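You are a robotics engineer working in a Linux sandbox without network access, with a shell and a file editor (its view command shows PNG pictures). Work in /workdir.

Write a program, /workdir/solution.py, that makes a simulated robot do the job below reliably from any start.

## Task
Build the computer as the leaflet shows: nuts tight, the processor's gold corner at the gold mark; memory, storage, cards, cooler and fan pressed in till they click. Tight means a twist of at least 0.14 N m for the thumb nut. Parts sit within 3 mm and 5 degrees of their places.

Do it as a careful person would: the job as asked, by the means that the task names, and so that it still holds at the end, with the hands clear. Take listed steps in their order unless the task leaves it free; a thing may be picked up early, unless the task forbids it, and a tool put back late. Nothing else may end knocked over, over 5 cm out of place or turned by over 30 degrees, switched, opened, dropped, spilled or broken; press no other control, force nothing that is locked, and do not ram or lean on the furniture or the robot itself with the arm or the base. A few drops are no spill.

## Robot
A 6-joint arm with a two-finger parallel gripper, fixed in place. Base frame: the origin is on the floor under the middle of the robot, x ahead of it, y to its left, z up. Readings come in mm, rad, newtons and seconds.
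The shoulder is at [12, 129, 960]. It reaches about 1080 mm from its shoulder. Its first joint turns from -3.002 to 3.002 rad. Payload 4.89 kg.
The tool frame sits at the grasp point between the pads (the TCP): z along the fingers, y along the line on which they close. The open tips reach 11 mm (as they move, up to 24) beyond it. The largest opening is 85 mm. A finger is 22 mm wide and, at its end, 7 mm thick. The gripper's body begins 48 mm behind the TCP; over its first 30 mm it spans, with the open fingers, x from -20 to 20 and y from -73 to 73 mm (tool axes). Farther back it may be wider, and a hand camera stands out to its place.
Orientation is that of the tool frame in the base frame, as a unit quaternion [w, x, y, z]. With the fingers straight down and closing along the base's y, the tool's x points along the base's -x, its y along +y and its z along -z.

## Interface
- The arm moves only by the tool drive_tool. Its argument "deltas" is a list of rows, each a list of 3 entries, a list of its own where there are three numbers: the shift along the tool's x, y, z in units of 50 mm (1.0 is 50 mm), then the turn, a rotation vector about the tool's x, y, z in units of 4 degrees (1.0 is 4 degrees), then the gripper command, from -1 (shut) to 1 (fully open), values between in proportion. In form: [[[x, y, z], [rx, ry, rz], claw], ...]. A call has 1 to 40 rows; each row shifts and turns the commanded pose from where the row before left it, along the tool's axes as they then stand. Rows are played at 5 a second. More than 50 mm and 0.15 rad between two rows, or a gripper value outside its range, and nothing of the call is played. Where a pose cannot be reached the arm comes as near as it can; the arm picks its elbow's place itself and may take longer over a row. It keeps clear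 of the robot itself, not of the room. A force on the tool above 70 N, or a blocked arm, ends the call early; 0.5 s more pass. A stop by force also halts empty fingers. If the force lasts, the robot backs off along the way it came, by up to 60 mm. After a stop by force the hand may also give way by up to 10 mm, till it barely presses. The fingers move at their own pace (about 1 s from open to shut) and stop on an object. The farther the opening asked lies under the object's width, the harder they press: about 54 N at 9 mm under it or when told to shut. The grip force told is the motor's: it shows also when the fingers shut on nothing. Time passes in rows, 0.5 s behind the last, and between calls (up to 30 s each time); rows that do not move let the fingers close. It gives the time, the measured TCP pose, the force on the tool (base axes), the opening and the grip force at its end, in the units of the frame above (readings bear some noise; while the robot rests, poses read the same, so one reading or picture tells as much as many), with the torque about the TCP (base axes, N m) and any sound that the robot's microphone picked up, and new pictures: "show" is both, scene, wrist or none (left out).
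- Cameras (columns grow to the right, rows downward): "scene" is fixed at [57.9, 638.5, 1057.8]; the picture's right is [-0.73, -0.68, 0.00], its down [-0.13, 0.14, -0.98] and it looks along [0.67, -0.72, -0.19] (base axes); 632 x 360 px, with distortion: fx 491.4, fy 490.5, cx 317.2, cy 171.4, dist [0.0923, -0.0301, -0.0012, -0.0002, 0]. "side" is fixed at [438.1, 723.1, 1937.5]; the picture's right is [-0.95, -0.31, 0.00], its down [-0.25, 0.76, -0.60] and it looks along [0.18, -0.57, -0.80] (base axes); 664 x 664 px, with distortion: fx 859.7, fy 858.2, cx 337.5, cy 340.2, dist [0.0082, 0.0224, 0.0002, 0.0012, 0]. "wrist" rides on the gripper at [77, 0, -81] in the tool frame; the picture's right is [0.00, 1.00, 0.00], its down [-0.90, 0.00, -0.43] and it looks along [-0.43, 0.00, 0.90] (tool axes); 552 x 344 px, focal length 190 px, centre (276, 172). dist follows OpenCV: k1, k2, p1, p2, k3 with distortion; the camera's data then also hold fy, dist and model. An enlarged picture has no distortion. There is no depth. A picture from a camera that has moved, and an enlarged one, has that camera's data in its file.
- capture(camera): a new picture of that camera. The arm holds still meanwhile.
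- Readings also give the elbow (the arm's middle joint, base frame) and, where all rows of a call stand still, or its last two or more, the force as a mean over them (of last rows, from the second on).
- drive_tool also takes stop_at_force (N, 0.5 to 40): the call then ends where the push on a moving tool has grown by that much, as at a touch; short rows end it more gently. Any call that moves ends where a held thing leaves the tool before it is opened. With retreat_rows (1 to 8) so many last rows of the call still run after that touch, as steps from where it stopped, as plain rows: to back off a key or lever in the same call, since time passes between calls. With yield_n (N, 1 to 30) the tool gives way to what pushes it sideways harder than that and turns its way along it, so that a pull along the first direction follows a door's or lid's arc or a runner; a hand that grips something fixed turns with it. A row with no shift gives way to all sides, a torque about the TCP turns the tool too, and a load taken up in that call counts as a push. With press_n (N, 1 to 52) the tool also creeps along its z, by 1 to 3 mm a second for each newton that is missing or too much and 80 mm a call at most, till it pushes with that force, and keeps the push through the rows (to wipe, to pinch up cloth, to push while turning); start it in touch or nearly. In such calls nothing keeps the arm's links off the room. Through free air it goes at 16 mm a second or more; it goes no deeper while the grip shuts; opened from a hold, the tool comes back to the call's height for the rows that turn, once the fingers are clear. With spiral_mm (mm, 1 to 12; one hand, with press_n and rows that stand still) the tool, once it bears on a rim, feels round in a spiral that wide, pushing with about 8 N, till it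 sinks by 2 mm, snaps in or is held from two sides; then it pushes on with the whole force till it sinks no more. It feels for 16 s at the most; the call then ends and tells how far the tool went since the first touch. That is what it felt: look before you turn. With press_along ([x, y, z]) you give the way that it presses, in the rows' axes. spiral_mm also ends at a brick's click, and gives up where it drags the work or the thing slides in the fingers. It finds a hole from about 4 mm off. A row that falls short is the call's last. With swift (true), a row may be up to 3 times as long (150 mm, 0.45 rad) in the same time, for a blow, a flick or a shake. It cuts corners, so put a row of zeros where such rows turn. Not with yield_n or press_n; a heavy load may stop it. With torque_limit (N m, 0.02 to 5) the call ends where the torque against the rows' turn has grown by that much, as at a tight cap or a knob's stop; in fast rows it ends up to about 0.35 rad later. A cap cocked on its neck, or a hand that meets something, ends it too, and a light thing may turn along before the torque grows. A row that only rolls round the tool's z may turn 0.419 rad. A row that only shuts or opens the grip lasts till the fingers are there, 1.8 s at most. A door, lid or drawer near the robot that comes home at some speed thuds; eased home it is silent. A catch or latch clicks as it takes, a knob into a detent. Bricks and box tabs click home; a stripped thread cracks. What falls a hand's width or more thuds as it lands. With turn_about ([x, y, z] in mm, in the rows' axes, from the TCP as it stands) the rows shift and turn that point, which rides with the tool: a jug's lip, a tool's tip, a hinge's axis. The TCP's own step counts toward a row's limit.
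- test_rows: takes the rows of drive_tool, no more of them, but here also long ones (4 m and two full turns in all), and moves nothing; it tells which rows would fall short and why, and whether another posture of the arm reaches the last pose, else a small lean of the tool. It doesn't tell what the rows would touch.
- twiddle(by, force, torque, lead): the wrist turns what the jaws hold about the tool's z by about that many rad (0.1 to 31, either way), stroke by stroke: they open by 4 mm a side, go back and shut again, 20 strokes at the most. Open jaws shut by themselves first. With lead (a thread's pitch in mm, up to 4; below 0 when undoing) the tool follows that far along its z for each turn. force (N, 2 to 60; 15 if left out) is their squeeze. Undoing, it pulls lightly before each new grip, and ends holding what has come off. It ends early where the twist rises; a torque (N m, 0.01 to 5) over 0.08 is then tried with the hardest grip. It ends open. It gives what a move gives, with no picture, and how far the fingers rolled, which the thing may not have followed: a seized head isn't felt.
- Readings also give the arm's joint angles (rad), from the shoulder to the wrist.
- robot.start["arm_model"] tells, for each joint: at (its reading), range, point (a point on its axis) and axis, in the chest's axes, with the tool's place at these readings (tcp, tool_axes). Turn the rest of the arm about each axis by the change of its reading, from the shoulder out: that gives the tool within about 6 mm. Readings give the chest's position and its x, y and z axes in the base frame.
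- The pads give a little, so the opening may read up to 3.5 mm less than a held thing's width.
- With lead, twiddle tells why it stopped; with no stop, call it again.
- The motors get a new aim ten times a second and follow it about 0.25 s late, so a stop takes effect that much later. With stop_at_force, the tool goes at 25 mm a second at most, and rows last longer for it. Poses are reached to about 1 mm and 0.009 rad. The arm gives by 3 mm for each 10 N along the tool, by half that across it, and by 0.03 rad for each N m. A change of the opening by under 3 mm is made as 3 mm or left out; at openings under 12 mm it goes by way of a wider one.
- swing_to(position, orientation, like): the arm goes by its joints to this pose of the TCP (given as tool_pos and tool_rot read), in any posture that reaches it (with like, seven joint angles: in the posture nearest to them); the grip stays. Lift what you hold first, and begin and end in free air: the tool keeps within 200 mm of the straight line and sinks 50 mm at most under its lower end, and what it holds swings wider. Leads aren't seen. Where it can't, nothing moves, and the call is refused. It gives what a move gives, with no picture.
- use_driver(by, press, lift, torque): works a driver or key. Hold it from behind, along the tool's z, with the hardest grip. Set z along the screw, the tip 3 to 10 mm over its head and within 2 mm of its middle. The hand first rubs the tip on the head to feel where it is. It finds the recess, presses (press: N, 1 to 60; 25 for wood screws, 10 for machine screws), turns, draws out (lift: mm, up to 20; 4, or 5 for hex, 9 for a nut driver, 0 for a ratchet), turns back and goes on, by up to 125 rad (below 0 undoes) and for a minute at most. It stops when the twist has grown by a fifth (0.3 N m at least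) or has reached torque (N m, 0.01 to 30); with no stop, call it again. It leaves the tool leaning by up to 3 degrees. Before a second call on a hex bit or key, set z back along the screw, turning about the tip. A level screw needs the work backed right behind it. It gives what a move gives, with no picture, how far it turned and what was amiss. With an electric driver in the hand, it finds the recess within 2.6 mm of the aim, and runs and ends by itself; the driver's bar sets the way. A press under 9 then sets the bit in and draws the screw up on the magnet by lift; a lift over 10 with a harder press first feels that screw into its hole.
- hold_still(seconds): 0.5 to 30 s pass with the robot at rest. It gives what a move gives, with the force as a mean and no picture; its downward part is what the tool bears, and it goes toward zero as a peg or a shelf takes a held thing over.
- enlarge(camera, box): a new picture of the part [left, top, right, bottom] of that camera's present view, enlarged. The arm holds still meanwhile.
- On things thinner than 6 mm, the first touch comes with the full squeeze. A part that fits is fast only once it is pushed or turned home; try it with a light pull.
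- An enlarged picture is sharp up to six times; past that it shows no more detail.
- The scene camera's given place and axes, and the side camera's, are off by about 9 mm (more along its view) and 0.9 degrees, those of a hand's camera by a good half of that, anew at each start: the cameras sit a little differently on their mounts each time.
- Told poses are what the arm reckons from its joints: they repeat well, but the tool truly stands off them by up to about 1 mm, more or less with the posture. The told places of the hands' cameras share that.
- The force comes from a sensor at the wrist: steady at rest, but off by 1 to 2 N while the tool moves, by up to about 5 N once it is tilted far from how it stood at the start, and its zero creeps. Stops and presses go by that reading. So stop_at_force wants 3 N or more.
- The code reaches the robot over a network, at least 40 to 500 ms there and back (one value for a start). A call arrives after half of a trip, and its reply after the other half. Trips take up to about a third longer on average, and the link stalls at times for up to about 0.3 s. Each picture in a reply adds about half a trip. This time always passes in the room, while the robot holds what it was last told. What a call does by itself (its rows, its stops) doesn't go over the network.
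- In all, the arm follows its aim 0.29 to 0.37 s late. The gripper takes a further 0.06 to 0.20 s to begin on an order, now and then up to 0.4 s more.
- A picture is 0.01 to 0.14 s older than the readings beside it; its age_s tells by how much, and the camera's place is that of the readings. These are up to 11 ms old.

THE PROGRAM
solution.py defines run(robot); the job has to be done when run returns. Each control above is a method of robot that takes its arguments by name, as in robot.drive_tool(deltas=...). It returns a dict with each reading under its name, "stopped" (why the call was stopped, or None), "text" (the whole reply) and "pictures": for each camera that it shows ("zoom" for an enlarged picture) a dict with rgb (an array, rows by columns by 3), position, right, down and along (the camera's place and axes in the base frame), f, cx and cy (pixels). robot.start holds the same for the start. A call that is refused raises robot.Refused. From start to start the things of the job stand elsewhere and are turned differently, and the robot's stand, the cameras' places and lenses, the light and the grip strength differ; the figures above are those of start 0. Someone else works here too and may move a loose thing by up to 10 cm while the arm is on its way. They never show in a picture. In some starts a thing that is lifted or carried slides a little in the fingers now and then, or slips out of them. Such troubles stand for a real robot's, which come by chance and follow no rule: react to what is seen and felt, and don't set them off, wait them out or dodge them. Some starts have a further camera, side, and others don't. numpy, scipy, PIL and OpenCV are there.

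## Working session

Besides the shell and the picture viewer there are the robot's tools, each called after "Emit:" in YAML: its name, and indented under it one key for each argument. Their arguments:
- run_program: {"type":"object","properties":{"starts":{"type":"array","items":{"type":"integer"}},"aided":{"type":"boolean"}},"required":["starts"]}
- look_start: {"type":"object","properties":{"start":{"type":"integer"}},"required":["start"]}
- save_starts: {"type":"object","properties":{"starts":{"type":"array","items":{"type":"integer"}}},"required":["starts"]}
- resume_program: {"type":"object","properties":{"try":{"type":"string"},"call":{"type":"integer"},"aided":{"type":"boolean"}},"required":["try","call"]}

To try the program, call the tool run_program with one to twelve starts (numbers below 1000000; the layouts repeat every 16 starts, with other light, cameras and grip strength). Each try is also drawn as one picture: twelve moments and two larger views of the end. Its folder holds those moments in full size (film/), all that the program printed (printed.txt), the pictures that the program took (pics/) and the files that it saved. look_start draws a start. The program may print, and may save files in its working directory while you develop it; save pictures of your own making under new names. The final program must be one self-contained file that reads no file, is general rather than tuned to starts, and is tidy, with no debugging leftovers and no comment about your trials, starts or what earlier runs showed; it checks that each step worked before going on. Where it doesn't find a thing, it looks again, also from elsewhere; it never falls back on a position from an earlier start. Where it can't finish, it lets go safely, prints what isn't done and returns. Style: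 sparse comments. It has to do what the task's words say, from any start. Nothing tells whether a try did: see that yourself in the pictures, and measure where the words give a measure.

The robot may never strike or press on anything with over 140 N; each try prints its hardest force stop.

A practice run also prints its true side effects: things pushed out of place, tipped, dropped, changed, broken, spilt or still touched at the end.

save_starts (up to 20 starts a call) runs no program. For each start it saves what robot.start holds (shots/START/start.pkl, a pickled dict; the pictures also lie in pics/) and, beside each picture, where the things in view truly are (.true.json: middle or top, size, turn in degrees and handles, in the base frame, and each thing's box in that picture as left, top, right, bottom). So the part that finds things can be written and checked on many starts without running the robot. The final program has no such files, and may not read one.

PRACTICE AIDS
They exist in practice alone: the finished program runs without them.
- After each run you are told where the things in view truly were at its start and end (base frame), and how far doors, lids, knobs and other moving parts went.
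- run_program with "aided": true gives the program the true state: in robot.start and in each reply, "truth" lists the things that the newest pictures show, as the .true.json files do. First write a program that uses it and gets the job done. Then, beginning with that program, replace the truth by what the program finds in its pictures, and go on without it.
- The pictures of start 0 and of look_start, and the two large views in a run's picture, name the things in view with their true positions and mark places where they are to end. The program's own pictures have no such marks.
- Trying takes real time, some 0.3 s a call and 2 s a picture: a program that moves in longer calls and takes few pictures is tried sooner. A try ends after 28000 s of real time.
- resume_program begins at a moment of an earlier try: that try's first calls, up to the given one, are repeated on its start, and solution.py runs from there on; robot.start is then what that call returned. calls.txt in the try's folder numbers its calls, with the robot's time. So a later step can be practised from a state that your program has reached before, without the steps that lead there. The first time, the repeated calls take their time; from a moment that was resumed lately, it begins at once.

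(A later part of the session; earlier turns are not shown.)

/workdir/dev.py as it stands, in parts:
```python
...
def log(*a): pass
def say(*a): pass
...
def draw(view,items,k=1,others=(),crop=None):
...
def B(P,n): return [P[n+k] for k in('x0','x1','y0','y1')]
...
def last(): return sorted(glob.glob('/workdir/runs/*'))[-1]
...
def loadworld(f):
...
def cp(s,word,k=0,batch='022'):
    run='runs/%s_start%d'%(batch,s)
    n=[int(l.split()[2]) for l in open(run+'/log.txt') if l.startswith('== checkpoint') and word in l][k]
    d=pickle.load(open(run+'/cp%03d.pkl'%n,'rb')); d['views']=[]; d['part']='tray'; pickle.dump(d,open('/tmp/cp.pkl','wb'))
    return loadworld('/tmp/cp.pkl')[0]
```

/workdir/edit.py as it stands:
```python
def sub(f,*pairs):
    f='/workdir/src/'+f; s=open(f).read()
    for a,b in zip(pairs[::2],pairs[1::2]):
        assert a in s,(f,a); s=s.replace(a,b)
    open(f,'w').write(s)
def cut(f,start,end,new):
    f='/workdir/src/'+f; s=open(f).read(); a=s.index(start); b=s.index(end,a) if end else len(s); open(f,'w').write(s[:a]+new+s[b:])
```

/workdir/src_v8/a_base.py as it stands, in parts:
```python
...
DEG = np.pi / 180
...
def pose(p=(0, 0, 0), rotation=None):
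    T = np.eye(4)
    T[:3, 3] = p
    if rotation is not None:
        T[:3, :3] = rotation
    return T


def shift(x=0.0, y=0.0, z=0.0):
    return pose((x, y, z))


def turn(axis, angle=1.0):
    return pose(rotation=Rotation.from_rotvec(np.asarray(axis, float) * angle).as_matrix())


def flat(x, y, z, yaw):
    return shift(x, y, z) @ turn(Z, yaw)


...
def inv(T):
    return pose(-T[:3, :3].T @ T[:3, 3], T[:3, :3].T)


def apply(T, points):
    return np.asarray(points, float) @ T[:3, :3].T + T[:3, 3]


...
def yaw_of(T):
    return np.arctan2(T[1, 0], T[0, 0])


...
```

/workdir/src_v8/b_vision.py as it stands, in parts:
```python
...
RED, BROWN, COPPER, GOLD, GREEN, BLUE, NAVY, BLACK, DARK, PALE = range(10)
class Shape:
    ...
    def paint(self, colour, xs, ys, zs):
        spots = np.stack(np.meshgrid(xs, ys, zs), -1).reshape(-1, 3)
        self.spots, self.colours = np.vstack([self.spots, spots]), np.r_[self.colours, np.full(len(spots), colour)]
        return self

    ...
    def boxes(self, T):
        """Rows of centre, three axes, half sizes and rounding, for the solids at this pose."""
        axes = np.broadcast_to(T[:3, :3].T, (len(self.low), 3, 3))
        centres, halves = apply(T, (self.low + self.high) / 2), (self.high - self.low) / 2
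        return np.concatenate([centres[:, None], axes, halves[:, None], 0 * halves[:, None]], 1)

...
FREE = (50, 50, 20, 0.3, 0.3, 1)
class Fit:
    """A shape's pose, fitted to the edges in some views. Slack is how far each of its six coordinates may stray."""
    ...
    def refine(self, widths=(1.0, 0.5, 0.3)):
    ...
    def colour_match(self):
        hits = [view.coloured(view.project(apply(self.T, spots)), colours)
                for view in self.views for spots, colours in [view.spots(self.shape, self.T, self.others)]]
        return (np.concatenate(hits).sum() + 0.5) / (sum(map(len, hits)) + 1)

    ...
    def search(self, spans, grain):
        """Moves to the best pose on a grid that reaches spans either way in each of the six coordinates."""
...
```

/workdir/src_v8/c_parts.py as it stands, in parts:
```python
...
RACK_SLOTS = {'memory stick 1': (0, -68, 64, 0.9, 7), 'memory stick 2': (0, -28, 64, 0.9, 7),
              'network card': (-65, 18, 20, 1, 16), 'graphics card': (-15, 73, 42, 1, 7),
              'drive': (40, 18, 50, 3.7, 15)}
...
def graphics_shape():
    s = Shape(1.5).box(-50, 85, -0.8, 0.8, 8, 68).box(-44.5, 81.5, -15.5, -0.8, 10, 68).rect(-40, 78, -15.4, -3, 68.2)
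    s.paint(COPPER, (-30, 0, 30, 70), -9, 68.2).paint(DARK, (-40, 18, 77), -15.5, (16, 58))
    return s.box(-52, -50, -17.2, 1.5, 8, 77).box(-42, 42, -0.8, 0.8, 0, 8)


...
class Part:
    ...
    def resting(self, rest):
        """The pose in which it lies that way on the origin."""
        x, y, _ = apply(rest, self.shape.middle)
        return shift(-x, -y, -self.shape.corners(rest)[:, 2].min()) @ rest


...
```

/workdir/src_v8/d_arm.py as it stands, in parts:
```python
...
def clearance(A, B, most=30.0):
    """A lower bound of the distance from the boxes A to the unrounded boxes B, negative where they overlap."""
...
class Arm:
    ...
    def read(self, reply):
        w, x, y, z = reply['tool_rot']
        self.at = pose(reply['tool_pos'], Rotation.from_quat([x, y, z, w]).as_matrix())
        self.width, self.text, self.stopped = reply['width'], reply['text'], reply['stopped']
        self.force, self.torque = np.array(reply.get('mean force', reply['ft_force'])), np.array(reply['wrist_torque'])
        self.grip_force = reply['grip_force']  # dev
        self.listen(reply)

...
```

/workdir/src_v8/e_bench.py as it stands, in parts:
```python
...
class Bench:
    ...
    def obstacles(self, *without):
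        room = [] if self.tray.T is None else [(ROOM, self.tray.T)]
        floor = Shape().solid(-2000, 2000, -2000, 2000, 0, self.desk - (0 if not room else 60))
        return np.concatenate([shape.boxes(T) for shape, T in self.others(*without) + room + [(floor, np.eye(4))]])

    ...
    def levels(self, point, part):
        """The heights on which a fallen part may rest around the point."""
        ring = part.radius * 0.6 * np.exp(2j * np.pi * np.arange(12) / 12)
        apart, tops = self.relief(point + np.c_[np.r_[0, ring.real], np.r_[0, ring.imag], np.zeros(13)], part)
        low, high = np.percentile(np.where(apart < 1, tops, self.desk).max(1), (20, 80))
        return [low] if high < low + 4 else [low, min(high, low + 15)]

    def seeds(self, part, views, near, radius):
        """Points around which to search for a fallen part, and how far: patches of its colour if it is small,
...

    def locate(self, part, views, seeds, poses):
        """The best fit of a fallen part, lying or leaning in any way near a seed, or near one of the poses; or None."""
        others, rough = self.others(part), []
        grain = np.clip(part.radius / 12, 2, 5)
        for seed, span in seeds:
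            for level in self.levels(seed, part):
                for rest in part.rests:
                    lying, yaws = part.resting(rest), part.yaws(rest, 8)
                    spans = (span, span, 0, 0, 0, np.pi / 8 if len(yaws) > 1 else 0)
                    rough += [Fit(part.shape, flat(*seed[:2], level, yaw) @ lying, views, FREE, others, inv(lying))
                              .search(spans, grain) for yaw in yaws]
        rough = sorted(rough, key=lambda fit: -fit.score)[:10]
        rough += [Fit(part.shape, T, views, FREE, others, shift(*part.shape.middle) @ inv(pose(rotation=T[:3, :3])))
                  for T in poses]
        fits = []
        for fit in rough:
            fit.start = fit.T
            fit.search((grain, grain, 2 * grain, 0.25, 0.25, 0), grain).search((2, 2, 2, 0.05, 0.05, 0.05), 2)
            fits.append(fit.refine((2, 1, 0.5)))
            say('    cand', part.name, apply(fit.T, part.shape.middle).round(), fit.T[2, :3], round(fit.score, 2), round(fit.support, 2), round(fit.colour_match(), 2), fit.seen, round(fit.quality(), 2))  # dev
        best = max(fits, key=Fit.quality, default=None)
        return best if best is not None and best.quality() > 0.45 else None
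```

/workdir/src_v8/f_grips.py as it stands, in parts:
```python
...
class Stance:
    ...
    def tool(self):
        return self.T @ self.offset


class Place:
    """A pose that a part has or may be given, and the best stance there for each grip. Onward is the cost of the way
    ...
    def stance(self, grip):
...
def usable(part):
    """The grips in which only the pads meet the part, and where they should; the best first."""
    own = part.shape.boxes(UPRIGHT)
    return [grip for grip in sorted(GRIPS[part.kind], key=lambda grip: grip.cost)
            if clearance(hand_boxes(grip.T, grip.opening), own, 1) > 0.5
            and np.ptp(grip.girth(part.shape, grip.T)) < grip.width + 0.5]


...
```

View /tmp/a.png

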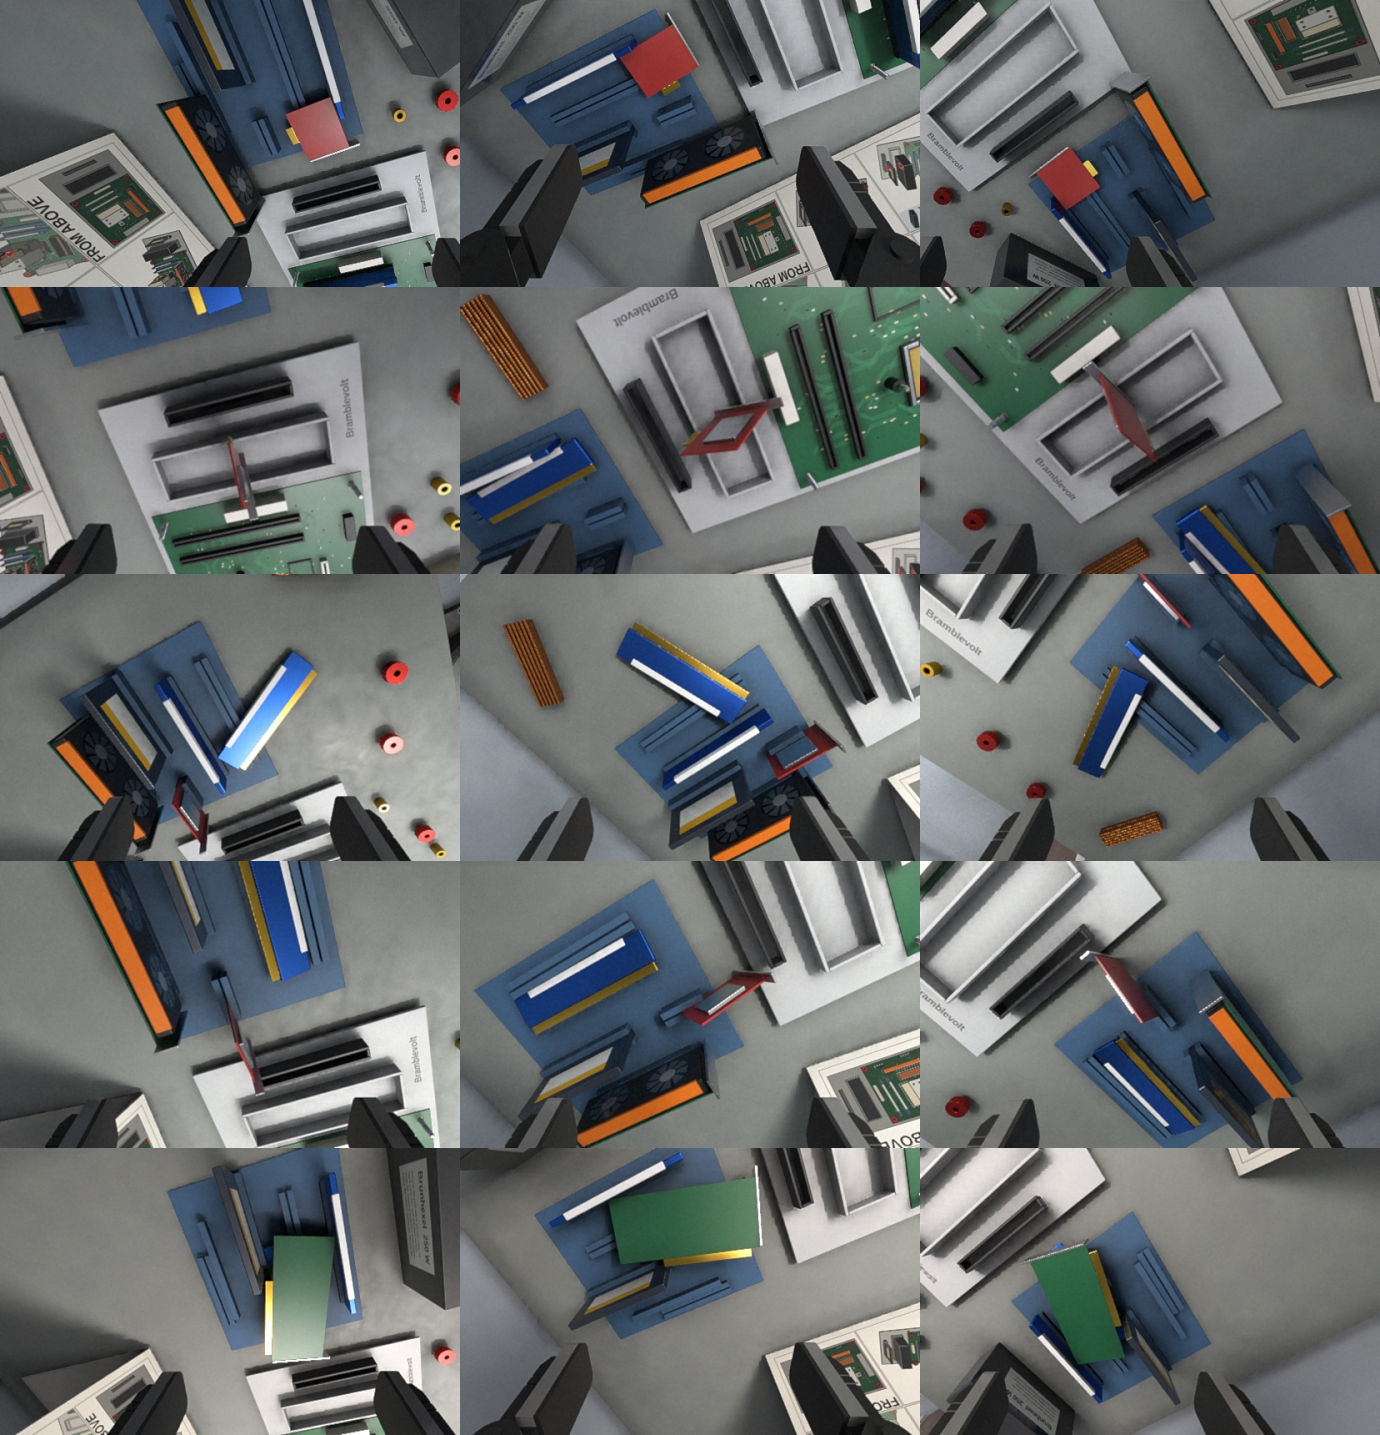

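```bash
cd /workdir && cat > ng.py <<'E'
from dev import *
import dev
cases={224:(70,108),226:(93,),227:(70,),228:(83,121,187),229:(157,),230:(71,),236:(89,),237:(70,108),238:(82,)}
def load(s,n):
    run='runs/027_start%d'%s
    name=[' '.join(l.split()[4:-2]) for l in open(run+'/log.txt') if l.startswith('== checkpoint %d '%n)][0]
    d=pickle.load(open(run+'/cp%03d.pkl'%n,'rb')); d['views']=[]; d['part']='tray'; pickle.dump(d,open('/tmp/cp.pkl','wb'))
    b=loadworld('/tmp/cp.pkl')[0]; return b,b.bench.parts[name]
if __name__=='__main__':
  for s,ns in cases.items():
    for n in ns:
        b,part=load(s,n); B=b.bench; L=inv(B.rack.T)@part.T
        t0=time.time()
        def free(*wo):
            pl=Place(part,part.T,B.obstacles(part,*wo)); return [(round(pl.stance(g).cost+g.cost,1),g.label) for g in usable(part) if pl.stance(g).cost<np.inf]
        f=free(); dt=time.time()-t0
        near=[p for p in B.parts.values() if p is not part and p.T is not None and np.linalg.norm(p.middle-part.middle)<170]
        print(s,n,part.name,'mid',apply(L,part.shape.middle).round(),'x',L[:3,0].round(2),'z',L[:3,2].round(2),'free',len(f),'%.1fs'%dt,{p.name:len(free(p)) for p in near if len(free(p))>len(f)})
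E
python3 ng.py
```

```text
224 70 memory stick 1 mid [  2. -92.   2.] x [ 1.   -0.02  0.  ] z [0.02 0.99 0.1 ] free 0 0.3s {}
224 108 memory stick 2 mid [-60.  -5.   5.] x [ 1.   -0.01 -0.01] z [ 0.01  0.98 -0.19] free 0 0.1s {}
226 93 network card mid [-78. -41.   9.] x [0.98 0.05 0.2 ] z [ 0.05 -1.    0.  ] free 0 1.2s {}
227 70 memory stick 2 mid [-17. -46.  11.] x [-1.   -0.08 -0.01] z [ 0.08 -1.    0.  ] free 0 0.5s {'memory stick 1': 16}
228 83 memory stick 1 mid [ -4. -55.   8.] x [ 1.    0.04 -0.01] z [-0.05  0.95 -0.32] free 0 0.1s {}
228 121 memory stick 2 mid [ -4. -55.   8.] x [ 1.    0.05 -0.02] z [-0.05  0.94 -0.32] free 0 0.1s {}
228 187 graphics card mid [-78.  39.  25.] x [ 0.97 -0.24  0.  ] z [-0.23 -0.93  0.28] free 0 0.8s {}
229 157 memory stick 2 mid [  0. -46.   8.] x [-1.    0.02  0.01] z [-0.02 -0.96 -0.29] free 0 0.2s {'rack': 54}
230 71 memory stick 1 mid [-33. -42.  15.] x [ 1. -0. -0.] z [0.   0.81 0.59] free 0 0.3s {}
236 89 memory stick 1 mid [-26. -49.  10.] x [-1.  0. -0.] z [-0.   -0.73 -0.68] free 0 0.3s {}
237 70 memory stick 1 mid [ -1. -98.   2.] x [-1.    0.01  0.  ] z [-0.01 -0.99 -0.12] free 0 0.3s {}
237 108 memory stick 2 mid [ -1. -98.   2.] x [-1.    0.01  0.  ] z [-0.01 -0.99 -0.12] free 0 0.3s {}
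238 82 memory stick 2 mid [-45.  -5.   7.] x [ 1.   -0.02  0.01] z [ 0.02  0.98 -0.2 ] free 0 0.1s {}
```

```bash
cd /workdir && python3 - <<'E'
import glob,re
for f in sorted(glob.glob('runs/0[12]*_start*/log.txt')):
    L=open(f).read().split('\n')
    for i,l in enumerate(L):
        if "slipped from" in l and ('MISHAP' in l or 'FAILED' in l):
            prev=[x for x in L[max(0,i-12):i] if x.startswith('  #')][-3:]
            print(f.split('/')[1],l[7:30],' | '.join(re.sub(r' e \[.*? w ',' w ',p[2:])[:75] for p in prev[-2:]), re.findall(r'left the tool.{0,50}',prev[-1])[:1])
E
ls runs | cut -c1-3 | uniq -c | tr '\n' ' '
```

```text
022_start34 spacer 4 Lost('it slipp #97 199.0 n4 at [967.5 -55.6 808.7] w 12.8 g 50   | #98 201.1 n10 at [967.3 -55.3 790.9] w 4.4 g 48 {'stop_at_force': 5} stoppe []
022_start34 processor Lost('it slip #474 1056.6 n4 at [ 907.4 -134.2  794.8] w 36.8 g 50 {'stop_at_force': 5} s | #475 1067.2 n8 at [ 907.7 -135.7  797.8] w 0.0 g 39 {'press_n': 10.4, 'spir []
022_start34 processor Lost('it slip #735 1836.4 n4 at [ 929.7 -134.2  813.1] w 37.2 g 50   | #736 1837.9 n9 at [ 929.2 -136.   829.3] w 0.0 g 8  stopped in row 5: the h ['left the tool; the commanded pose is now the measured one']
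022_start34 processor Lost('it slip #757 1923.6 n5 at [ 929.8 -133.6  814.4] w 36.8 g 50   | #758 1926.4 n9 at [ 927.6 -138.2  811.5] w 0.0 g 35  stopped in row 9: the  ['left the tool; the commanded pose is now the measured one']
022_start34 processor Failed('proce #757 1923.6 n5 at [ 929.8 -133.6  814.4] w 36.8 g 50   | #758 1926.4 n9 at [ 927.6 -138.2  811.5] w 0.0 g 35  stopped in row 9: the  ['left the tool; the commanded pose is now the measured one']
022_start34 graphics card Lost('it  #1435 2966.9 n6 at [ 965.6 -484.5  840.8] w 20.0 g 50   | #1436 2968.3 n34 at [ 965.3 -479.2  911.2] w 0.0 g 40  stopped in row 3: th ['left the tool; the commanded pose is now the measured one']
022_start38 graphics card Lost('it  #1529 2958.7 n6 at [1015.4 -370.3  832.7] w 23.9 g 51   | #1530 2960.2 n39 at [1006.3 -376.6  903.5] w 0.0 g 30  stopped in row 3: th ['left the tool; the commanded pose is now the measured one']
022_start38 graphics card Lost('it  #1572 3098.5 n2 at [1015.  -380.2  822.5] w 32.3 g 52   | #1573 3100.3 n6 at [1013.  -380.6  853.4] w 0.0 g 29  stopped in row 6: the ['left the tool; the commanded pose is now the measured one']
022_start42 graphics card Lost('it  #1153 2108.7 n6 at [ 820.9 -354.2  847.6] w 16.0 g 61   | #1154 2110.6 n35 at [ 820.6 -354.4  977.9] w 0.0 g 44  heard: thud | stoppe ['left the tool; the commanded pose is now the measured one']
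022_start43 fan Lost('it slipped fr #1044 1945.4 n2 at [ 753.9 -168.6  905.6] w 80.0 g 60   | #1045 1950.7 n24 at [752.9  60.8 826.5] w 43.2 g 1  heard: thud | stopped i ['left the tool; the commanded pose is now the measured one']
022_start43 fan Failed('fan: it sli #1044 1945.4 n2 at [ 753.9 -168.6  905.6] w 80.0 g 60   | #1045 1950.7 n24 at [752.9  60.8 826.5] w 43.2 g 1  heard: thud | stopped i ['left the tool; the commanded pose is now the measured one']
022_start43 drive Lost('it slipped  #1870 3635.8 n2 at [ 774.8 -555.   815.6] w 6.7 g 62   | #1871 3637.5 n6 at [ 775.1 -554.9  847.9] w 0.0 g 46  stopped in row 6: the ['left the tool; the commanded pose is now the measured one']
022_start45 storage module Lost('it #459 1084.8 n4 at [832.5  94.2 790.5] w 22.1 g 71   | #460 1086.3 n18 at [832.4  94.3 861.1] w 0.0 g 19  stopped in row 5: the he ['left the tool; the commanded pose is now the measured one']
022_start45 memory stick 2 Lost('it #662 1809.0 n2 at [ 878.2 -462.2  788.1] w 6.0 g 69   | #663 1810.8 n6 at [ 876.9 -462.1  819.5] w 0.0 g 51  stopped in row 6: the  ['left the tool; the commanded pose is now the measured one']
023_start56 drive Lost('it slipped  #293 479.5 n6 at [ 775.5 -553.5  847.3] w 6.8 g 52   | #294 481.1 n22 at [ 774.  -547.6  877.6] w 0.0 g 42  stopped in row 5: the  ['left the tool; the commanded pose is now the measured one']
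023_start63 graphics card Lost('it  #273 520.0 n6 at [ 820.9 -456.   845. ] w 16.0 g 60   | #274 521.5 n32 at [ 821.3 -456.1  901.5] w 0.0 g 27  stopped in row 4: the  ['left the tool; the commanded pose is now the measured one']
024_start70 graphics card Lost('it  #273 563.3 n9 at [1011.2 -383.1  822.1] w 21.3 g 62 {'stop_at_force': 12}  | #274 564.8 n5 at [1014.5 -381.8  846.1] w 0.0 g 28  stopped in row 5: the h ['left the tool; the commanded pose is now the measured one']
024_start76 power supply Lost('it s #369 734.1 n4 at [ 114.6 -606.4  840.4] w 40.4 g 59   | #370 735.6 n27 at [ 114.4 -606.4  915.2] w 14.4 g 2  stopped in row 4: the  ['left the tool; the commanded pose is now the measured one']
024_start79 memory stick 2 Lost('it #144 279.7 n5 at [ 728.7 -465.   798.9] w 5.9 g 68 {'stop_at_force': 12}  | #145 281.0 n4 at [ 728.9 -464.9  819.3] w 0.0 g 51  stopped in row 4: the h ['left the tool; the commanded pose is now the measured one']
024_start82 power supply Lost('it s #356 789.4 n4 at [ 767.1 -541.6  840.2] w 40.4 g 49   | #357 791.9 n19 at [ 796.2 -474.3  884.4] w 0.0 g 7  stopped in row 8: the h ['left the tool; the commanded pose is now the measured one']
025_start130 graphics card Lost('it  #49 120.1 n9 at [ 962.  -470.8  813.4] w 23.1 g 13 {'stop_at_force': 12} st | #50 121.1 n5 at [ 963.3 -469.7  812.4] w 23.7 g 5 {'stop_at_force': 12} sto ['left the tool; the commanded pose is now the measured one']
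026_start209 fan Lost('it slipped fr #444 997.3 n4 at [715.8 158.1 777.3] w 80.2 g 51   | #445 999.3 n40 at [715.7 158.  874.6] w 56.2 g 1  stopped in row 5: the hel ['left the tool; the commanded pose is now the measured one']
026_start212 mainboard Lost('it slip #130 322.1 n5 at [923.4 355.2 794.7] w 24.0 g 54   | #131 325.5 n20 at [893.3 198.8 839.8] w 0.0 g 44  stopped in row 12: the he ['left the tool; the commanded pose is now the measured one']
026_start214 memory stick 1 Lost('it #467 1133.0 n5 at [ 888.  -393.6  796.8] w 6.1 g 64 {'stop_at_force': 12}  | #468 1134.5 n4 at [ 888.3 -393.5  817.3] w 0.0 g 51  stopped in row 4: the  ['left the tool; the commanded pose is now the measured one']
026_start214 drive Lost('it slipped  #903 2150.4 n2 at [ 973.5 -415.5  838.6] w 6.8 g 66   | #904 2152.2 n5 at [ 972.8 -415.   858.7] w 0.0 g 37  stopped in row 5: the  ['left the tool; the commanded pose is now the measured one']
026_start216 memory stick 2 Lost('it #386 976.2 n4 at [ 728.8 -515.6  818.5] w 5.9 g 52   | #387 978.6 n24 at [ 728.9 -501.9  875.4] w 0.0 g 43  stopped in row 6: the  ['left the tool; the commanded pose is now the measured one']
      1 002       1 003       1 004       1 005       1 006      12 007       3 008       1 009       1 010       1 011       1 012       1 013       1 014       1 015       1 016       1 017       1 018       1 019      12 020       1 021      12 022      12 023      12 024      12 025      12 026      12 027 
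```

```bash
cd /workdir && for s in 232 234; do awk '/FORCED DROP/{p=1} /TOUCH|START/{p=0} p' runs/027_start$s/log.txt | grep -E "^PLAN|touch_down|stop_at_force|MISHAP|^confirm (net|mem|dri|gra)|else|^held|g [3-6][0-9]" | sed -E 's/np.float64//g; s/ e \[[^]]*\] \[[^]]*\]//; s/ M \[[^]]*\]//; s/\{.stop_at_force.: (.*)\}/sf\1/; s/stopped in row/row/' | cut -c1-150 | head -62; echo; done
```

```text
  #60 160.4 n2 at [ 731.3 -433.6  898.7] F [ 0.3  0.5 -0.7] w 0.0 g 48  
MISHAP memory stick 2 Lost('forced')
  #61 161.9 n3 at [ 731.3 -433.6  949.4] F [ 0.3 -0.5 -0.3] w 0.0 g 48  
confirm memory stick 1 [-0.73  0.15  0.   -0.   -0.   -0.  ] sup 0.89 q 0.72 1105
confirm memory stick 2 [-0.03  0.26 -0.77 -0.01  0.01 -0.  ] sup 0.97 q 0.88 1550
confirm network card [-0.02 -0.09 -0.   -0.   -0.   -0.  ] sup 0.72 q 0.56 1575
confirm graphics card [-1.14 -0.29 -0.    0.   -0.   -0.  ] sup 0.67 q 0.60 2362
confirm drive [ 0.34 -0.52 -0.   -0.    0.   -0.01] sup 0.91 q 0.61 894
PLAN memory stick 2 (([30, -8, 18], [0.0, 1.0, 0.0], 'z'), 0, 0.0, '') 23.4 False
PLAN memory stick 2 (([30, -9, 18], [-0.5, 0.9, 0.0], 'z'), 0, 0.0, '') 15.4 False
  #76 253.7 n14 at [ 622.9 -495.6  850.8] F [ 0.  -0.2  0.1] w 51.2 g 0 sf5 
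  #78 256.7 n8 at [ 623.  -495.9  819.8] F [0.6 0.2 0. ] w 51.2 g 0 sf5 
  #79 258.6 n2 at [ 622.2 -496.4  820. ] F [0.9 0.7 0.5] w 40.4 g 60  
  #80 260.3 n4 at [ 622.3 -496.3  839.7] F [ 0.1  0.1 -6.8] w 40.4 g 60  
  #81 268.7 n36 at [738.3  88.4 840.1] F [ 0.3  0.1 -5.9] w 40.4 g 60  
held power supply [ 1.5 -1.2 -0.  -1.4 -9.9  3.5] [-2.6 -0.2  5.5 -0.3 50.9 -5.9] sup 0.67 0.68 gain 0.06 [156] 
  #83 270.6 n2 at [738.3  88.6 836. ] F [ 0.7  0.  -5.9] w 40.4 g 60 sf5 
  #84 272.4 n9 at [738.7  88.4 826.7] F [-0.8  0.  -5.4] w 40.4 g 60 sf4 row 5: touch
PLAN memory stick 2 (([-30, 9, 18], [0.5, -0.9, 0.0], 'z'), 0, 0.0, '') 15.7 False
PLAN memory stick 2 (([-30, 9, 18], [0.5, -0.9, 0.0], 'z'), 0, 0.0, '') 15.7 False
PLAN memory stick 2 (([-30, 9, 18], [0.5, -0.9, 0.0], 'z'), 0, 0.0, '') 15.7 False
confirm memory stick 2 [ 0.32 -0.66  0.78  0.03 -0.05  0.  ] sup 0.96 q 0.95 733
  #89 294.3 n14 at [ 683.4 -399.2  799.8] F [-0.6  2.3  0.2] w 44.0 g 0 sf5 
confirm memory stick 2 [ 0.61 -0.99 -0.66  0.02 -0.04 -0.  ] sup 0.90 q 0.70 385
  #91 297.2 n7 at [ 690.9 -410.2  779.2] F [-1.   1.6  0. ] w 44.0 g 0 sf5 
  #92 299.5 n7 at [ 692.8 -413.   770.5] F [-1.   1.8  0.7] w 44.0 g 0 sf3 row 7: touch
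touch_down True -1.9
  #93 301.2 n2 at [ 692.6 -413.   771. ] F [-1.2  2.   0.6] w 36.4 g 61  
  #94 302.9 n4 at [ 692.6 -413.1  790.5] F [-0.9  1.8 -0.6] w 36.4 g 60  
  #95 309.8 n29 at [ 570.7 -546.   866.1] F [-2.3  0.7  1.3] w 36.0 g 60  
held memory stick 2 [-2.1 -0.1 -3.  -6.7 -5.7 -8.9] [ 5.7 -0.1 -8.3 -9.  -6.1 -6.9] sup 0.84 0.85 gain -0.05 [354] 
  #97 311.9 n2 at [ 570.2 -546.3  860.9] F [-2.9  0.4  1.8] w 36.0 g 60 sf5 
  #98 314.2 n9 at [ 571.3 -545.8  841.8] F [-3.   0.5  2.2] w 36.0 g 60 sf4 row 8: touch
PLAN memory stick 2 (([0, 0, 30], [-0.5, 0.0, -0.9], 'y'), 0, 0.0, '') 3.5 True
confirm memory stick 2 [-2.78 -0.44  0.1  -0.    0.   -0.03] sup 0.99 q 0.79 366
  #103 329.8 n15 at [ 589.6 -495.4  828.4] F [-0.7  1.9  1.4] w 15.6 g 0 sf5 
confirm memory stick 2 [-0.42 -0.09 -0.3  -0.   -0.   -0.03] sup 0.92 q 0.56 322
  #105 332.9 n8 at [ 589.2 -521.7  813.7] F [-1.   2.3  2.2] w 15.6 g 0 sf5 
  #106 334.8 n2 at [ 589.2 -521.7  813.8] F [-0.9  2.1  2.2] w 6.0 g 58  
  #107 336.5 n4 at [ 589.4 -521.9  833.7] F [-0.9  1.4  0.5] w 6.0 g 58  
  #108 343.4 n29 at [ 752.5 -230.4  817.5] F [ 0.4 -0.8  0.4] w 6.0 g 58  
held memory stick 2 [ 0.9 -0.1 -1.  -2.  -0.5 -1.2] [ 1.  -0.  -1.1 -0.9  0.9 -1.4] sup 0.85 0.78 gain 0.00 [170, 412] 
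  #111 347.1 n4 at [ 752.5 -230.4  806.7] F [ 1.1 -1.   0.2] w 6.0 g 58 sf5 
  #112 348.4 n2 at [ 752.5 -230.4  806.8] F [ 1.2 -1.1  0.2] w 6.0 g 59  
  #113 349.8 n5 at [ 753.3 -230.3  802.3] F [ 1.3 -1.1  0.1] w 6.0 g 58 sf5 row 3: touch
  #133 386.1 n2 at [ 738.9 -374.3  920.5] F [ 0.1  0.1 -0.5] w 0.0 g 48  
MISHAP network card Lost('forced')
  #134 387.6 n3 at [ 739.2 -374.7  970.6] F [-0.4  0.7 -0.8] w 0.0 g 48  
confirm memory stick 1 [ 0.02 -0.06  0.    0.   -0.    0.  ] sup 0.85 q 0.65 654
confirm network card [-0.15  2.92  0.69  0.05  0.02  0.02] sup 0.67 q 0.66 1755
   else network card [-0.01  1.27 -1.17  0.07  0.04  0.02] sup 0.74 q 0.73 1656
   else network card [-0.16  2.92  0.69  0.05  0.02  0.02] sup 0.67 q 0.66 1755
confirm graphics card [ 0.27 -0.1   0.    0.   -0.   -0.  ] sup 0.70 q 0.62 1458
PLAN network card (([-2, 9, 29], [-0.9, -0.5, -0.0], 'z'), 0, 0.0, '') 14.8 False
PLAN network card (([-2, 9, 29], [-0.9, -0.5, -0.0], 'z'), 0, 0.0, '') 14.8 False
confirm network card [ 0.14 -1.6  -0.56 -0.01  0.02  0.  ] sup 0.73 q 0.70 561
  #149 496.5 n15 at [ 697.8 -375.8  803.1] F [-0.4  1.9  0.3] w 64.0 g 0 sf5 
confirm network card [ 0.06  0.53 -0.04 -0.02  0.01  0.  ] sup 0.72 q 0.69 478
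  #151 499.1 n6 at [ 698.6 -385.9  782.7] F [-0.8  0.8  0.3] w 64.0 g 0 sf5 
  #152 500.9 n8 at [ 699.5 -388.5  779.2] F [-0.8  1.3  0.2] w 64.0 g 0 sf3 row 5: touch
touch_down True 5.4
confirm memory stick 1 [ 0.59 -0.8  -0.    0.   -0.    0.  ] sup 0.80 q 0.58 414

  #99 212.8 n2 at [ 772.7 -299.7  895.6] F [ 0.3 -0.3 -0.2] w 0.0 g 56  
MISHAP network card Lost('forced')
  #100 214.3 n3 at [ 772.2 -298.9  945.6] F [ 0.2 -0.2 -0.9] w 0.0 g 56  
confirm memory stick 1 [ 0.69 -1.89  0.    0.    0.   -0.  ] sup 0.79 q 0.64 978
confirm network card [-0.06 -0.2   0.19  0.    0.01 -0.  ] sup 0.93 q 0.87 1589
confirm graphics card [-1.29 -0.69  0.    0.   -0.   -0.01] sup 0.68 q 0.59 2258
confirm drive [-0.18 -0.53  0.    0.    0.   -0.01] sup 0.83 q 0.65 834
PLAN network card (([-2, 9, 29], [-0.5, -0.9, -0.0], 'z'), 0, 0.0, '') 17.3 False
PLAN network card (([-2, 9, 29], [-0.7, -0.7, -0.0], 'z'), 0, 0.0, '') 15.6 False
PLAN network card (([-2, 9, 29], [-0.5, -0.9, -0.0], 'z'), 0, 0.0, '') 17.3 False
confirm network card [-0.49 -0.49  0.14 -0.01  0.    0.  ] sup 0.96 q 0.92 438
  #115 320.8 n14 at [ 716.  -297.2  795.3] F [-0.2 -1.1  0.1] w 64.0 g 0 sf5 
confirm network card [ 0.1   0.31 -0.11 -0.   -0.    0.  ] sup 0.97 q 0.92 405
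  #117 323.2 n6 at [ 722.7 -288.4  774. ] F [-0.6 -0.8 -0.3] w 64.0 g 0 sf5 
  #118 325.6 n8 at [ 724.  -286.7  765.5] F [-0.8 -0.8  0.3] w 64.0 g 1 sf3 row 8: touch
touch_down True -0.3
  #119 327.2 n2 at [ 723.8 -287.   767. ] F [-1.3 -0.2  3.5] w 57.9 g 66  
  #120 328.8 n4 at [ 723.8 -286.8  785.7] F [-0.6 -0.8 -1. ] w 57.9 g 66  
  #121 338.0 n40 at [708.9 192.1 846.5] F [-1.5 -1.9 -1.2] w 57.9 g 66  
  #122 339.4 n3 at [708.6 192.2 801.5] F [-2.1 -1.3 -1.1] w 57.9 g 66  
held network card [-1.6  0.4 -0.6  2.2 -5.1 -1.2] [-1.7  0.3 -0.4  2.  -5.8 -1.2] sup 0.96 0.96 gain 0.00 [421] 
  #124 341.2 n2 at [708.1 193.  796.2] F [-1.7 -1.5 -0.9] w 57.9 g 66 sf5 
  #125 343.3 n9 at [708.  193.  779.9] F [-1.6 -1.4 -0.7] w 57.9 g 66 sf4 row 7: touch
PLAN network card (([0, -2, 50], [-0.6, 0.0, -0.8], 'y'), 0, 0.0, '') 4.3 True
confirm network card [-0.22  1.17  0.36  0.01 -0.    0.  ] sup 0.99 q 0.70 723
  #130 360.4 n15 at [750.9 154.8 804.3] F [ 1.2 -2.  -0.7] w 13.4 g 0 sf5 
confirm network card [ 0.56 -0.63  0.27 -0.   -0.    0.  ] sup 0.98 q 0.60 706
  #132 363.1 n7 at [738.6 174.7 785.9] F [ 0.9 -2.2 -0.8] w 13.4 g 0 sf5 
  #133 365.3 n2 at [738.7 174.6 785.9] F [ 1.  -1.9 -0.8] w 4.8 g 65  
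  #134 367.2 n5 at [738.6 174.7 806.5] F [ 0.8 -1.4 -1.7] w 4.8 g 66  
  #135 374.8 n33 at [621.   26.5 836. ] F [-0.2 -1.3 -0.9] w 4.8 g 65  
held network card [-2.   1.2 -0.9  2.9  1.6  0.6] [-2.1  1.2 -0.8  2.5  4.6 -0.3] sup 0.81 0.81 gain 0.00 [355, 510] 
  #138 377.9 n4 at [620.7  27.2 825.6] F [ 0.1 -1.3 -0.5] w 4.8 g 66 sf5 
  #139 379.1 n2 at [620.6  27.2 825.6] F [-0.1 -1.2 -0.8] w 4.8 g 65  
  #140 380.6 n5 at [621.8  27.  819.6] F [-0.1 -1.9  1.6] w 4.8 g 65 sf5 row 4: touch
  #164 422.9 n2 at [ 822.  -353.7  911.2] F [ 0.1 -0.5 -0.8] w 0.0 g 55  
MISHAP graphics card Lost('forced')
  #165 424.3 n3 at [ 821.9 -353.8  960.5] F [-0.2 -0.7 -0.5] w 0.0 g 56  
confirm memory stick 1 [ 0.77  0.25  0.   -0.   -0.   -0.  ] sup 0.85 q 0.81 809
confirm drive [ 0.44  0.24  0.   -0.    0.    0.  ] sup 0.94 q 0.73 656
PLAN graphics card (([5, -7, 59], [0.0, 0.0, -1.0], 'y'), 0, 0.0, '') 0.5 True
confirm graphics card [ 0.23 -0.9   0.98 -0.01 -0.   -0.  ] sup 0.98 q 0.93 947
  #186 504.4 n14 at [ 821.3 -356.7  846.5] F [-0.3 -0.8  0.1] w 26.9 g 0 sf5 
confirm graphics card [-0.21 -0.25  0.02  0.    0.01  0.  ] sup 0.95 q 0.90 602
  #188 507.1 n7 at [ 823.  -356.8  816.4] F [ 0.2 -0.9  0.3] w 26.9 g 0 sf5 
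  #189 509.0 n2 at [ 821.8 -356.8  816.2] F [-2.2 -0.5  0.5] w 16.0 g 68  
  #190 510.8 n5 at [ 823.1 -357.1  825.4] F [ 0.1 -0.6 -1.7] w 16.0 g 68 sf12 
  #191 512.4 n4 at [ 822.8 -357.   846.5] F [-0.  -0.7 -2.1] w 15.7 g 68  
  #192 519.5 n30 at [658.1  20.8 848.9] F [ 0.5 -0.2 -1.3] w 15.7 g 69  
held graphics card [-0.6 -0.3  0.3 -2.2  3.  -3.1] [-0.5 -0.3  0.4 -2.3  4.7 -3. ] sup 0.73 0.73 gain 0.00 [502, 443] 
  #195 522.9 n4 at [657.5  20.5 836.4] F [ 0.  -0.8 -1.6] w 15.7 g 68 sf5 
  #196 524.1 n2 at [657.5  20.5 836.5] F [ 0.2 -0.7 -1.3] w 15.7 g 69  
  #197 525.7 n5 at [657.7  21.3 830.2] F [ 0.8 -0.7 -1.7] w 15.7 g 69 sf5 row 4: touch
  #220 563.9 n2 at [ 771.4 -390.7  880.8] F [ 0.2 -0.2 -0.3] w 0.0 g 55  
MISHAP drive Lost('forced')
  #221 565.3 n3 at [ 771.2 -390.7  931.5] F [ 0.  -0.3 -0.4] w 0.0 g 55  
confirm memory stick 1 [-1.09 -0.09  0.   -0.    0.    0.  ] sup 0.90 q 0.76 1161
confirm drive [-0.02  0.09 -0.14  0.   -0.03  0.  ] sup 0.86 q 0.79 1389
PLAN drive (([0, -10, 35], [0.7, 0.7, 0.0], 'z'), 0, 0.0, '') 13.8 False
confirm drive [-1.06  0.08  1.25  0.02  0.03 -0.  ] sup 0.81 q 0.61 417
  #236 648.0 n14 at [ 811.7 -360.3  796. ] F [ 0.  -0.3  0.8] w 78.4 g 0 sf5 
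confirm drive [ 0.4  -0.14 -0.5   0.    0.01 -0.  ] sup 0.79 q 0.60 368
```

```bash
cd /workdir && cat edit.py && python3 - <<'E'
from edit import *
sub('src/c_parts.py',"""    s.paint(COPPER, (-30, 0, 30, 70), -9, 68.2).paint(DARK, (-40, 18, 77), -15.5, (16, 58))
""","""    s.paint(COPPER, (-30, 0, 30, 70), -9, 68.2).paint(DARK, (-40, 18, 77), -15.5, (16, 58))
    s.paint(GREEN, (-35, 18, 70), 0.8, (20, 58))
""")
cut('src/e_bench.py',"    def locate(self","# ----",'''    def lying(self, part, seeds):
        """Rough poses of a part that lies in one of its rests near a seed, each with the spans of its search."""
        for seed, span in seeds:
            for level in self.levels(seed, part):
                for rest in part.rests:
                    yaws = part.yaws(rest, 8)
                    for yaw in yaws:
                        yield flat(*seed[:2], level, yaw) @ part.resting(rest), (span, span, 0, 0, 0, np.pi / 8 * (len(yaws) > 1))

    def on_edge(self, part, seeds):
        """Likewise for a card that has kept its heading, and stands on any edge or leans on something."""
        heading = np.arctan2(part.last[0, 1], -part.last[1, 1]) if abs(part.last[2, 1]) < 0.7 else yaw_of(part.last)
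        rests = [(turn(Y, a * DEG), 30) for a in range(0, 360, 30)] + [(turn(X, a * DEG), 60) for a in (-55, -28, 28, 55)]
        for seed, span in seeds:
            aside = abs((seed - apply(part.last, part.shape.middle)) @ turn(Z, heading)[:3, 1])
            for rest in (rest for rest, most in rests if aside < most):
                level = np.mean(self.levels(seed, part))
                yield flat(*seed[:2], level, heading) @ part.resting(rest), (span, span, 8, 0, 0, 0)

    def locate(self, part, views, seeds, poses):
        """The best fit of a fallen part, lying or leaning in any way near a seed, or near one of the poses; or None."""
        others, obstacles, grain = self.others(part), self.obstacles(part), np.clip(part.radius / 12, 2, 5)

        def begin(T):
            return Fit(part.shape, T, views, FREE, others, shift(*part.shape.middle) @ inv(pose(rotation=T[:3, :3])))

        def finish(fit):
            fit.start = fit.T
            fit.search((grain, grain, 2 * grain, 0.25, 0.25, 0.15 * bool(part.fold)), grain)
            fit.search((2, 2, 2, 0.05, 0.05, 0.05), 2).refine((2, 1, 0.5))
            say('    cand', part.name, apply(fit.T, part.shape.middle).round(), fit.T[2, :3], round(fit.score, 2), round(fit.support, 2), round(fit.colour_match(), 2), fit.seen, round(fit.quality(), 2), round(clearance(part.shape.boxes(fit.T), obstacles, 1), 1))  # dev
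            return fit.quality() * (clearance(part.shape.boxes(fit.T), obstacles, 1) > -5), fit

        fits = [finish(begin(T)) for T in poses]
        for guesses in (self.lying, self.on_edge)[:1 + (part.name in RACK_SLOTS and part.last is not None)]:
            rough = [begin(T).search(spans, grain) for T, spans in guesses(part, seeds)]
            fits += [finish(fit) for fit in sorted(rough, key=lambda fit: -fit.score)[:10]]
            quality, best = max(fits, key=lambda pair: pair[0], default=(0, None))
            if quality > 0.65:
                break
        return best if quality > 0.45 else None


''')
E
cat > nf.py <<'E'
from dev import *
import dev,sys
cases=[(226,128),(227,102),(229,78),(229,189),(238,193)]
for s,n in cases[int(sys.argv[1])::2]:
    b,views,part=loadworld('runs/027_start%d/f%03d.pkl'%(s,n)); B=b.bench
    out=[]; dev.say=lambda *a: out.append(a)
    mid=np.r_[apply(part.last,part.shape.middle)[:2],B.desk+15]; t0=time.time()
    fit=B.locate(part,views,B.seeds(part,views,mid,90),[])
    print(s,n,part.name,'%.0fs'%(time.time()-t0),len(out),fit and round(fit.quality(),2))
    for a in sorted(out,key=lambda a:-a[-2])[:3]: print('   ',out.index(a) if 0 else '',*a[2:])
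    if fit: Image.fromarray(np.hstack([cv2.resize(draw(v,[(part.shape,fit.T)]),(400,250),interpolation=cv2.INTER_AREA) for v in views])).save('/tmp/nf_%d_%d.png'%(s,n))
E
rm -f /tmp/nf_*; (OMP_NUM_THREADS=1 python3 nf.py 0 & OMP_NUM_THREADS=1 python3 nf.py 1; wait)
```

```text
def sub(f,*pairs):
    f='/workdir/src/'+f; s=open(f).read()
    for a,b in zip(pairs[::2],pairs[1::2]):
        assert a in s,(f,a); s=s.replace(a,b)
    open(f,'w').write(s)
def cut(f,start,end,new):
    f='/workdir/src/'+f; s=open(f).read(); a=s.index(start); b=s.index(end,a) if end else len(s); open(f,'w').write(s[:a]+new+s[b:])
227 102 network card 40s 10 None
     [ 757. -275.  769.] [-0.34 -0.91  0.22] 0.59 0.28 0.31 1785 0.15
     [ 791. -288.  761.] [ 0.07  0.97 -0.23] 0.52 0.24 0.18 1341 0.1
     [ 774. -269.  756.] [-0.2  -0.92  0.35] 0.57 0.28 0.44 1317 0.18
229 189 network card 51s 10 None
     [ 768. -317.  753.] [-0.06 -0.89 -0.46] 0.55 0.33 0.32 1374 0.19
     [ 786. -307.  744.] [ 0.41 -0.9  -0.13] 0.45 0.33 0.06 1164 0.08
     [ 802. -308.  750.] [-0.04  1.    0.01] 0.62 0.58 0.08 1141 0.17
226 128 graphics card 53s 10 None
     [1031. -445.  766.] [0.03 0.99 0.16] 0.61 0.33 0.65 3083 0.27
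     [1032. -447.  763.] [0.08 0.98 0.19] 0.61 0.3 0.65 3064 0.24
     [ 910. -383.  758.] [ 0.02 -0.94 -0.34] 0.64 0.26 0.84 2585 0.24
229 78 memory stick 1 22s 10 0.47
     [ 656. -448.  740.] [-0.32 -0.95 -0.06] 0.87 0.55 0.68 1810 0.45
     [ 656. -448.  740.] [-0.32 -0.95 -0.06] 0.87 0.55 0.68 1810 0.45
     [ 656. -448.  740.] [-0.32 -0.95 -0.06] 0.85 0.54 0.68 1810 0.45
238 193 graphics card 51s 10 0.59
     [ 855. -347.  762.] [ 0.13 -0.97 -0.21] 0.48 0.19 0.45 2738 0.13
     [ 840. -372.  779.] [ 0.03 -0.99 -0.12] 0.55 0.54 0.08 2672 0.15
     [ 842. -371.  769.] [-0.05 -1.    0.02] 0.52 0.55 0.06 2662 0.13Traceback (most recent call last):
  File "<stdin>", line 2, in <module>
  File "/workdir/edit.py", line 2, in sub
    f='/workdir/src/'+f; s=open(f).read()
                           ~~~~^^^
FileNotFoundError: [Errno 2] No such file or directory: '/workdir/src/src/c_parts.py'
```

```bash
cd /workdir && python3 - <<'E'
from edit import *
sub('c_parts.py',"""    s.paint(COPPER, (-30, 0, 30, 70), -9, 68.2).paint(DARK, (-40, 18, 77), -15.5, (16, 58))
""","""    s.paint(COPPER, (-30, 0, 30, 70), -9, 68.2).paint(DARK, (-40, 18, 77), -15.5, (16, 58))
    s.paint(GREEN, (-35, 18, 70), 0.8, (20, 58))
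""")
cut('e_bench.py',"    def locate(self",None,'''    def lying(self, part, seeds):
        """Rough poses of a part that lies in one of its rests near a seed, each with the spans of its search."""
        for seed, span in seeds:
            for level in self.levels(seed, part):
                for rest in part.rests:
                    yaws = part.yaws(rest, 8)
                    spans = span, span, 0, 0, 0, np.pi / 8 * (len(yaws) > 1)
                    yield from ((flat(*seed[:2], level, yaw) @ part.resting(rest), spans) for yaw in yaws)

    def on_edge(self, part, seeds):
        """Likewise for a card that has kept its heading, and stands on any edge or leans on something."""
        heading = np.arctan2(-part.last[0, 1], part.last[1, 1]) if abs(part.last[2, 1]) < 0.7 else yaw_of(part.last)
        rests = [(turn(Y, a * DEG), 30) for a in range(0, 360, 30)] + [(turn(X, a * DEG), 60) for a in (-55, -28, 28, 55)]
        for seed, span in seeds:
            aside = abs((seed - apply(part.last, part.shape.middle)) @ turn(Z, heading)[:3, 1])
            stand = flat(*seed[:2], np.mean(self.levels(seed, part)), heading)
            yield from ((stand @ part.resting(rest), (span, span, 8, 0, 0, 0)) for rest, most in rests if aside < most)

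    def locate(self, part, views, seeds, poses):
        """The best fit of a fallen part, lying or leaning in any way near a seed, or near one of the poses; or None."""
        others, obstacles, grain = self.others(part), self.obstacles(part), np.clip(part.radius / 12, 2, 5)

        def begin(T):
            return Fit(part.shape, T, views, FREE, others, shift(*part.shape.middle) @ inv(pose(rotation=T[:3, :3])))

        def finish(T):
            fit = begin(begin(T).search((grain, grain, 2 * grain, 0.25, 0.25, 0.15 * bool(part.fold)), grain).T)
            fit.search((2, 2, 2, 0.05, 0.05, 0.05), 2).refine((2, 1, 0.5))
            say('    cand', part.name, apply(fit.T, part.shape.middle).round(), fit.T[2, :3], round(fit.score, 2), round(fit.support, 2), round(fit.colour_match(), 2), fit.seen, round(fit.quality(), 2), round(clearance(part.shape.boxes(fit.T), obstacles, 1), 1))  # dev
            return fit.quality() * (clearance(part.shape.boxes(fit.T), obstacles, 1) > -5), fit

        fits = [finish(T) for T in poses]
        for guesses in (self.lying, self.on_edge)[:1 + (part.name in RACK_SLOTS and part.last is not None)]:
            rough = [begin(T).search(spans, grain) for T, spans in guesses(part, seeds)]
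            fits += [finish(fit.T) for fit in sorted(rough, key=lambda fit: -fit.score)[:10]]
            quality, best = max(fits, key=lambda pair: pair[0], default=(0, None))
            if quality > 0.65:
                break
        return best if quality > 0.45 else None


''')
E
tail -5 src/e_bench.py; rm -f /tmp/nf_*; (OMP_NUM_THREADS=1 python3 nf.py 0 & OMP_NUM_THREADS=1 python3 nf.py 1; wait)
```

```text
            if quality > 0.65:
                break
        return best if quality > 0.45 else None


227 102 network card 58s 20 0.69
     [ 776. -304.  790.] [ 0.83 -0.    0.56] 0.91 0.78 0.79 1726 0.69 -0.5
     [ 776. -304.  790.] [ 0.83 -0.    0.56] 0.9 0.78 0.79 1726 0.69 -0.5
     [ 776. -304.  790.] [ 0.84 -0.    0.54] 0.86 0.78 0.74 1723 0.67 -0.4
229 189 network card 65s 20 0.79
     [ 773. -362.  776.] [0.39 0.03 0.92] 0.99 0.83 0.91 1909 0.79 -0.6
     [ 773. -362.  776.] [0.39 0.03 0.92] 0.98 0.83 0.91 1909 0.79 -0.6
     [ 773. -365.  776.] [-0.39  0.05 -0.92] 0.93 0.53 0.96 1621 0.52 -5.1
226 128 graphics card 75s 20 0.68
     [ 976. -443.  783.] [0.01 0.2  0.98] 1.07 0.75 0.82 2524 0.68 -0.2
     [ 976. -443.  783.] [0.01 0.2  0.98] 1.08 0.75 0.82 2428 0.68 -0.3
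     [ 972. -442.  782.] [0.01 0.08 1.  ] 1.06 0.73 0.85 2605 0.67 -2.9
229 78 memory stick 1 35s 20 None
     [ 656. -448.  739.] [-0.32 -0.95 -0.06] 0.88 0.54 0.68 1810 0.45 -26.2
     [ 656. -448.  739.] [-0.32 -0.95 -0.06] 0.88 0.54 0.68 1810 0.45 -26.2
     [ 656. -448.  739.] [-0.32 -0.95 -0.06] 0.88 0.54 0.68 1810 0.45 -26.2
238 193 graphics card 51s 10 0.72
     [ 842. -371.  765.] [-0.06  0.99 -0.16] 0.93 0.83 0.76 2144 0.72 -0.7
     [ 842. -371.  765.] [-0.06  0.99 -0.16] 0.89 0.83 0.76 2145 0.72 -0.7
     [ 842. -371.  765.] [-0.06  0.99 -0.16] 0.87 0.83 0.76 2145 0.72 -0.7
```

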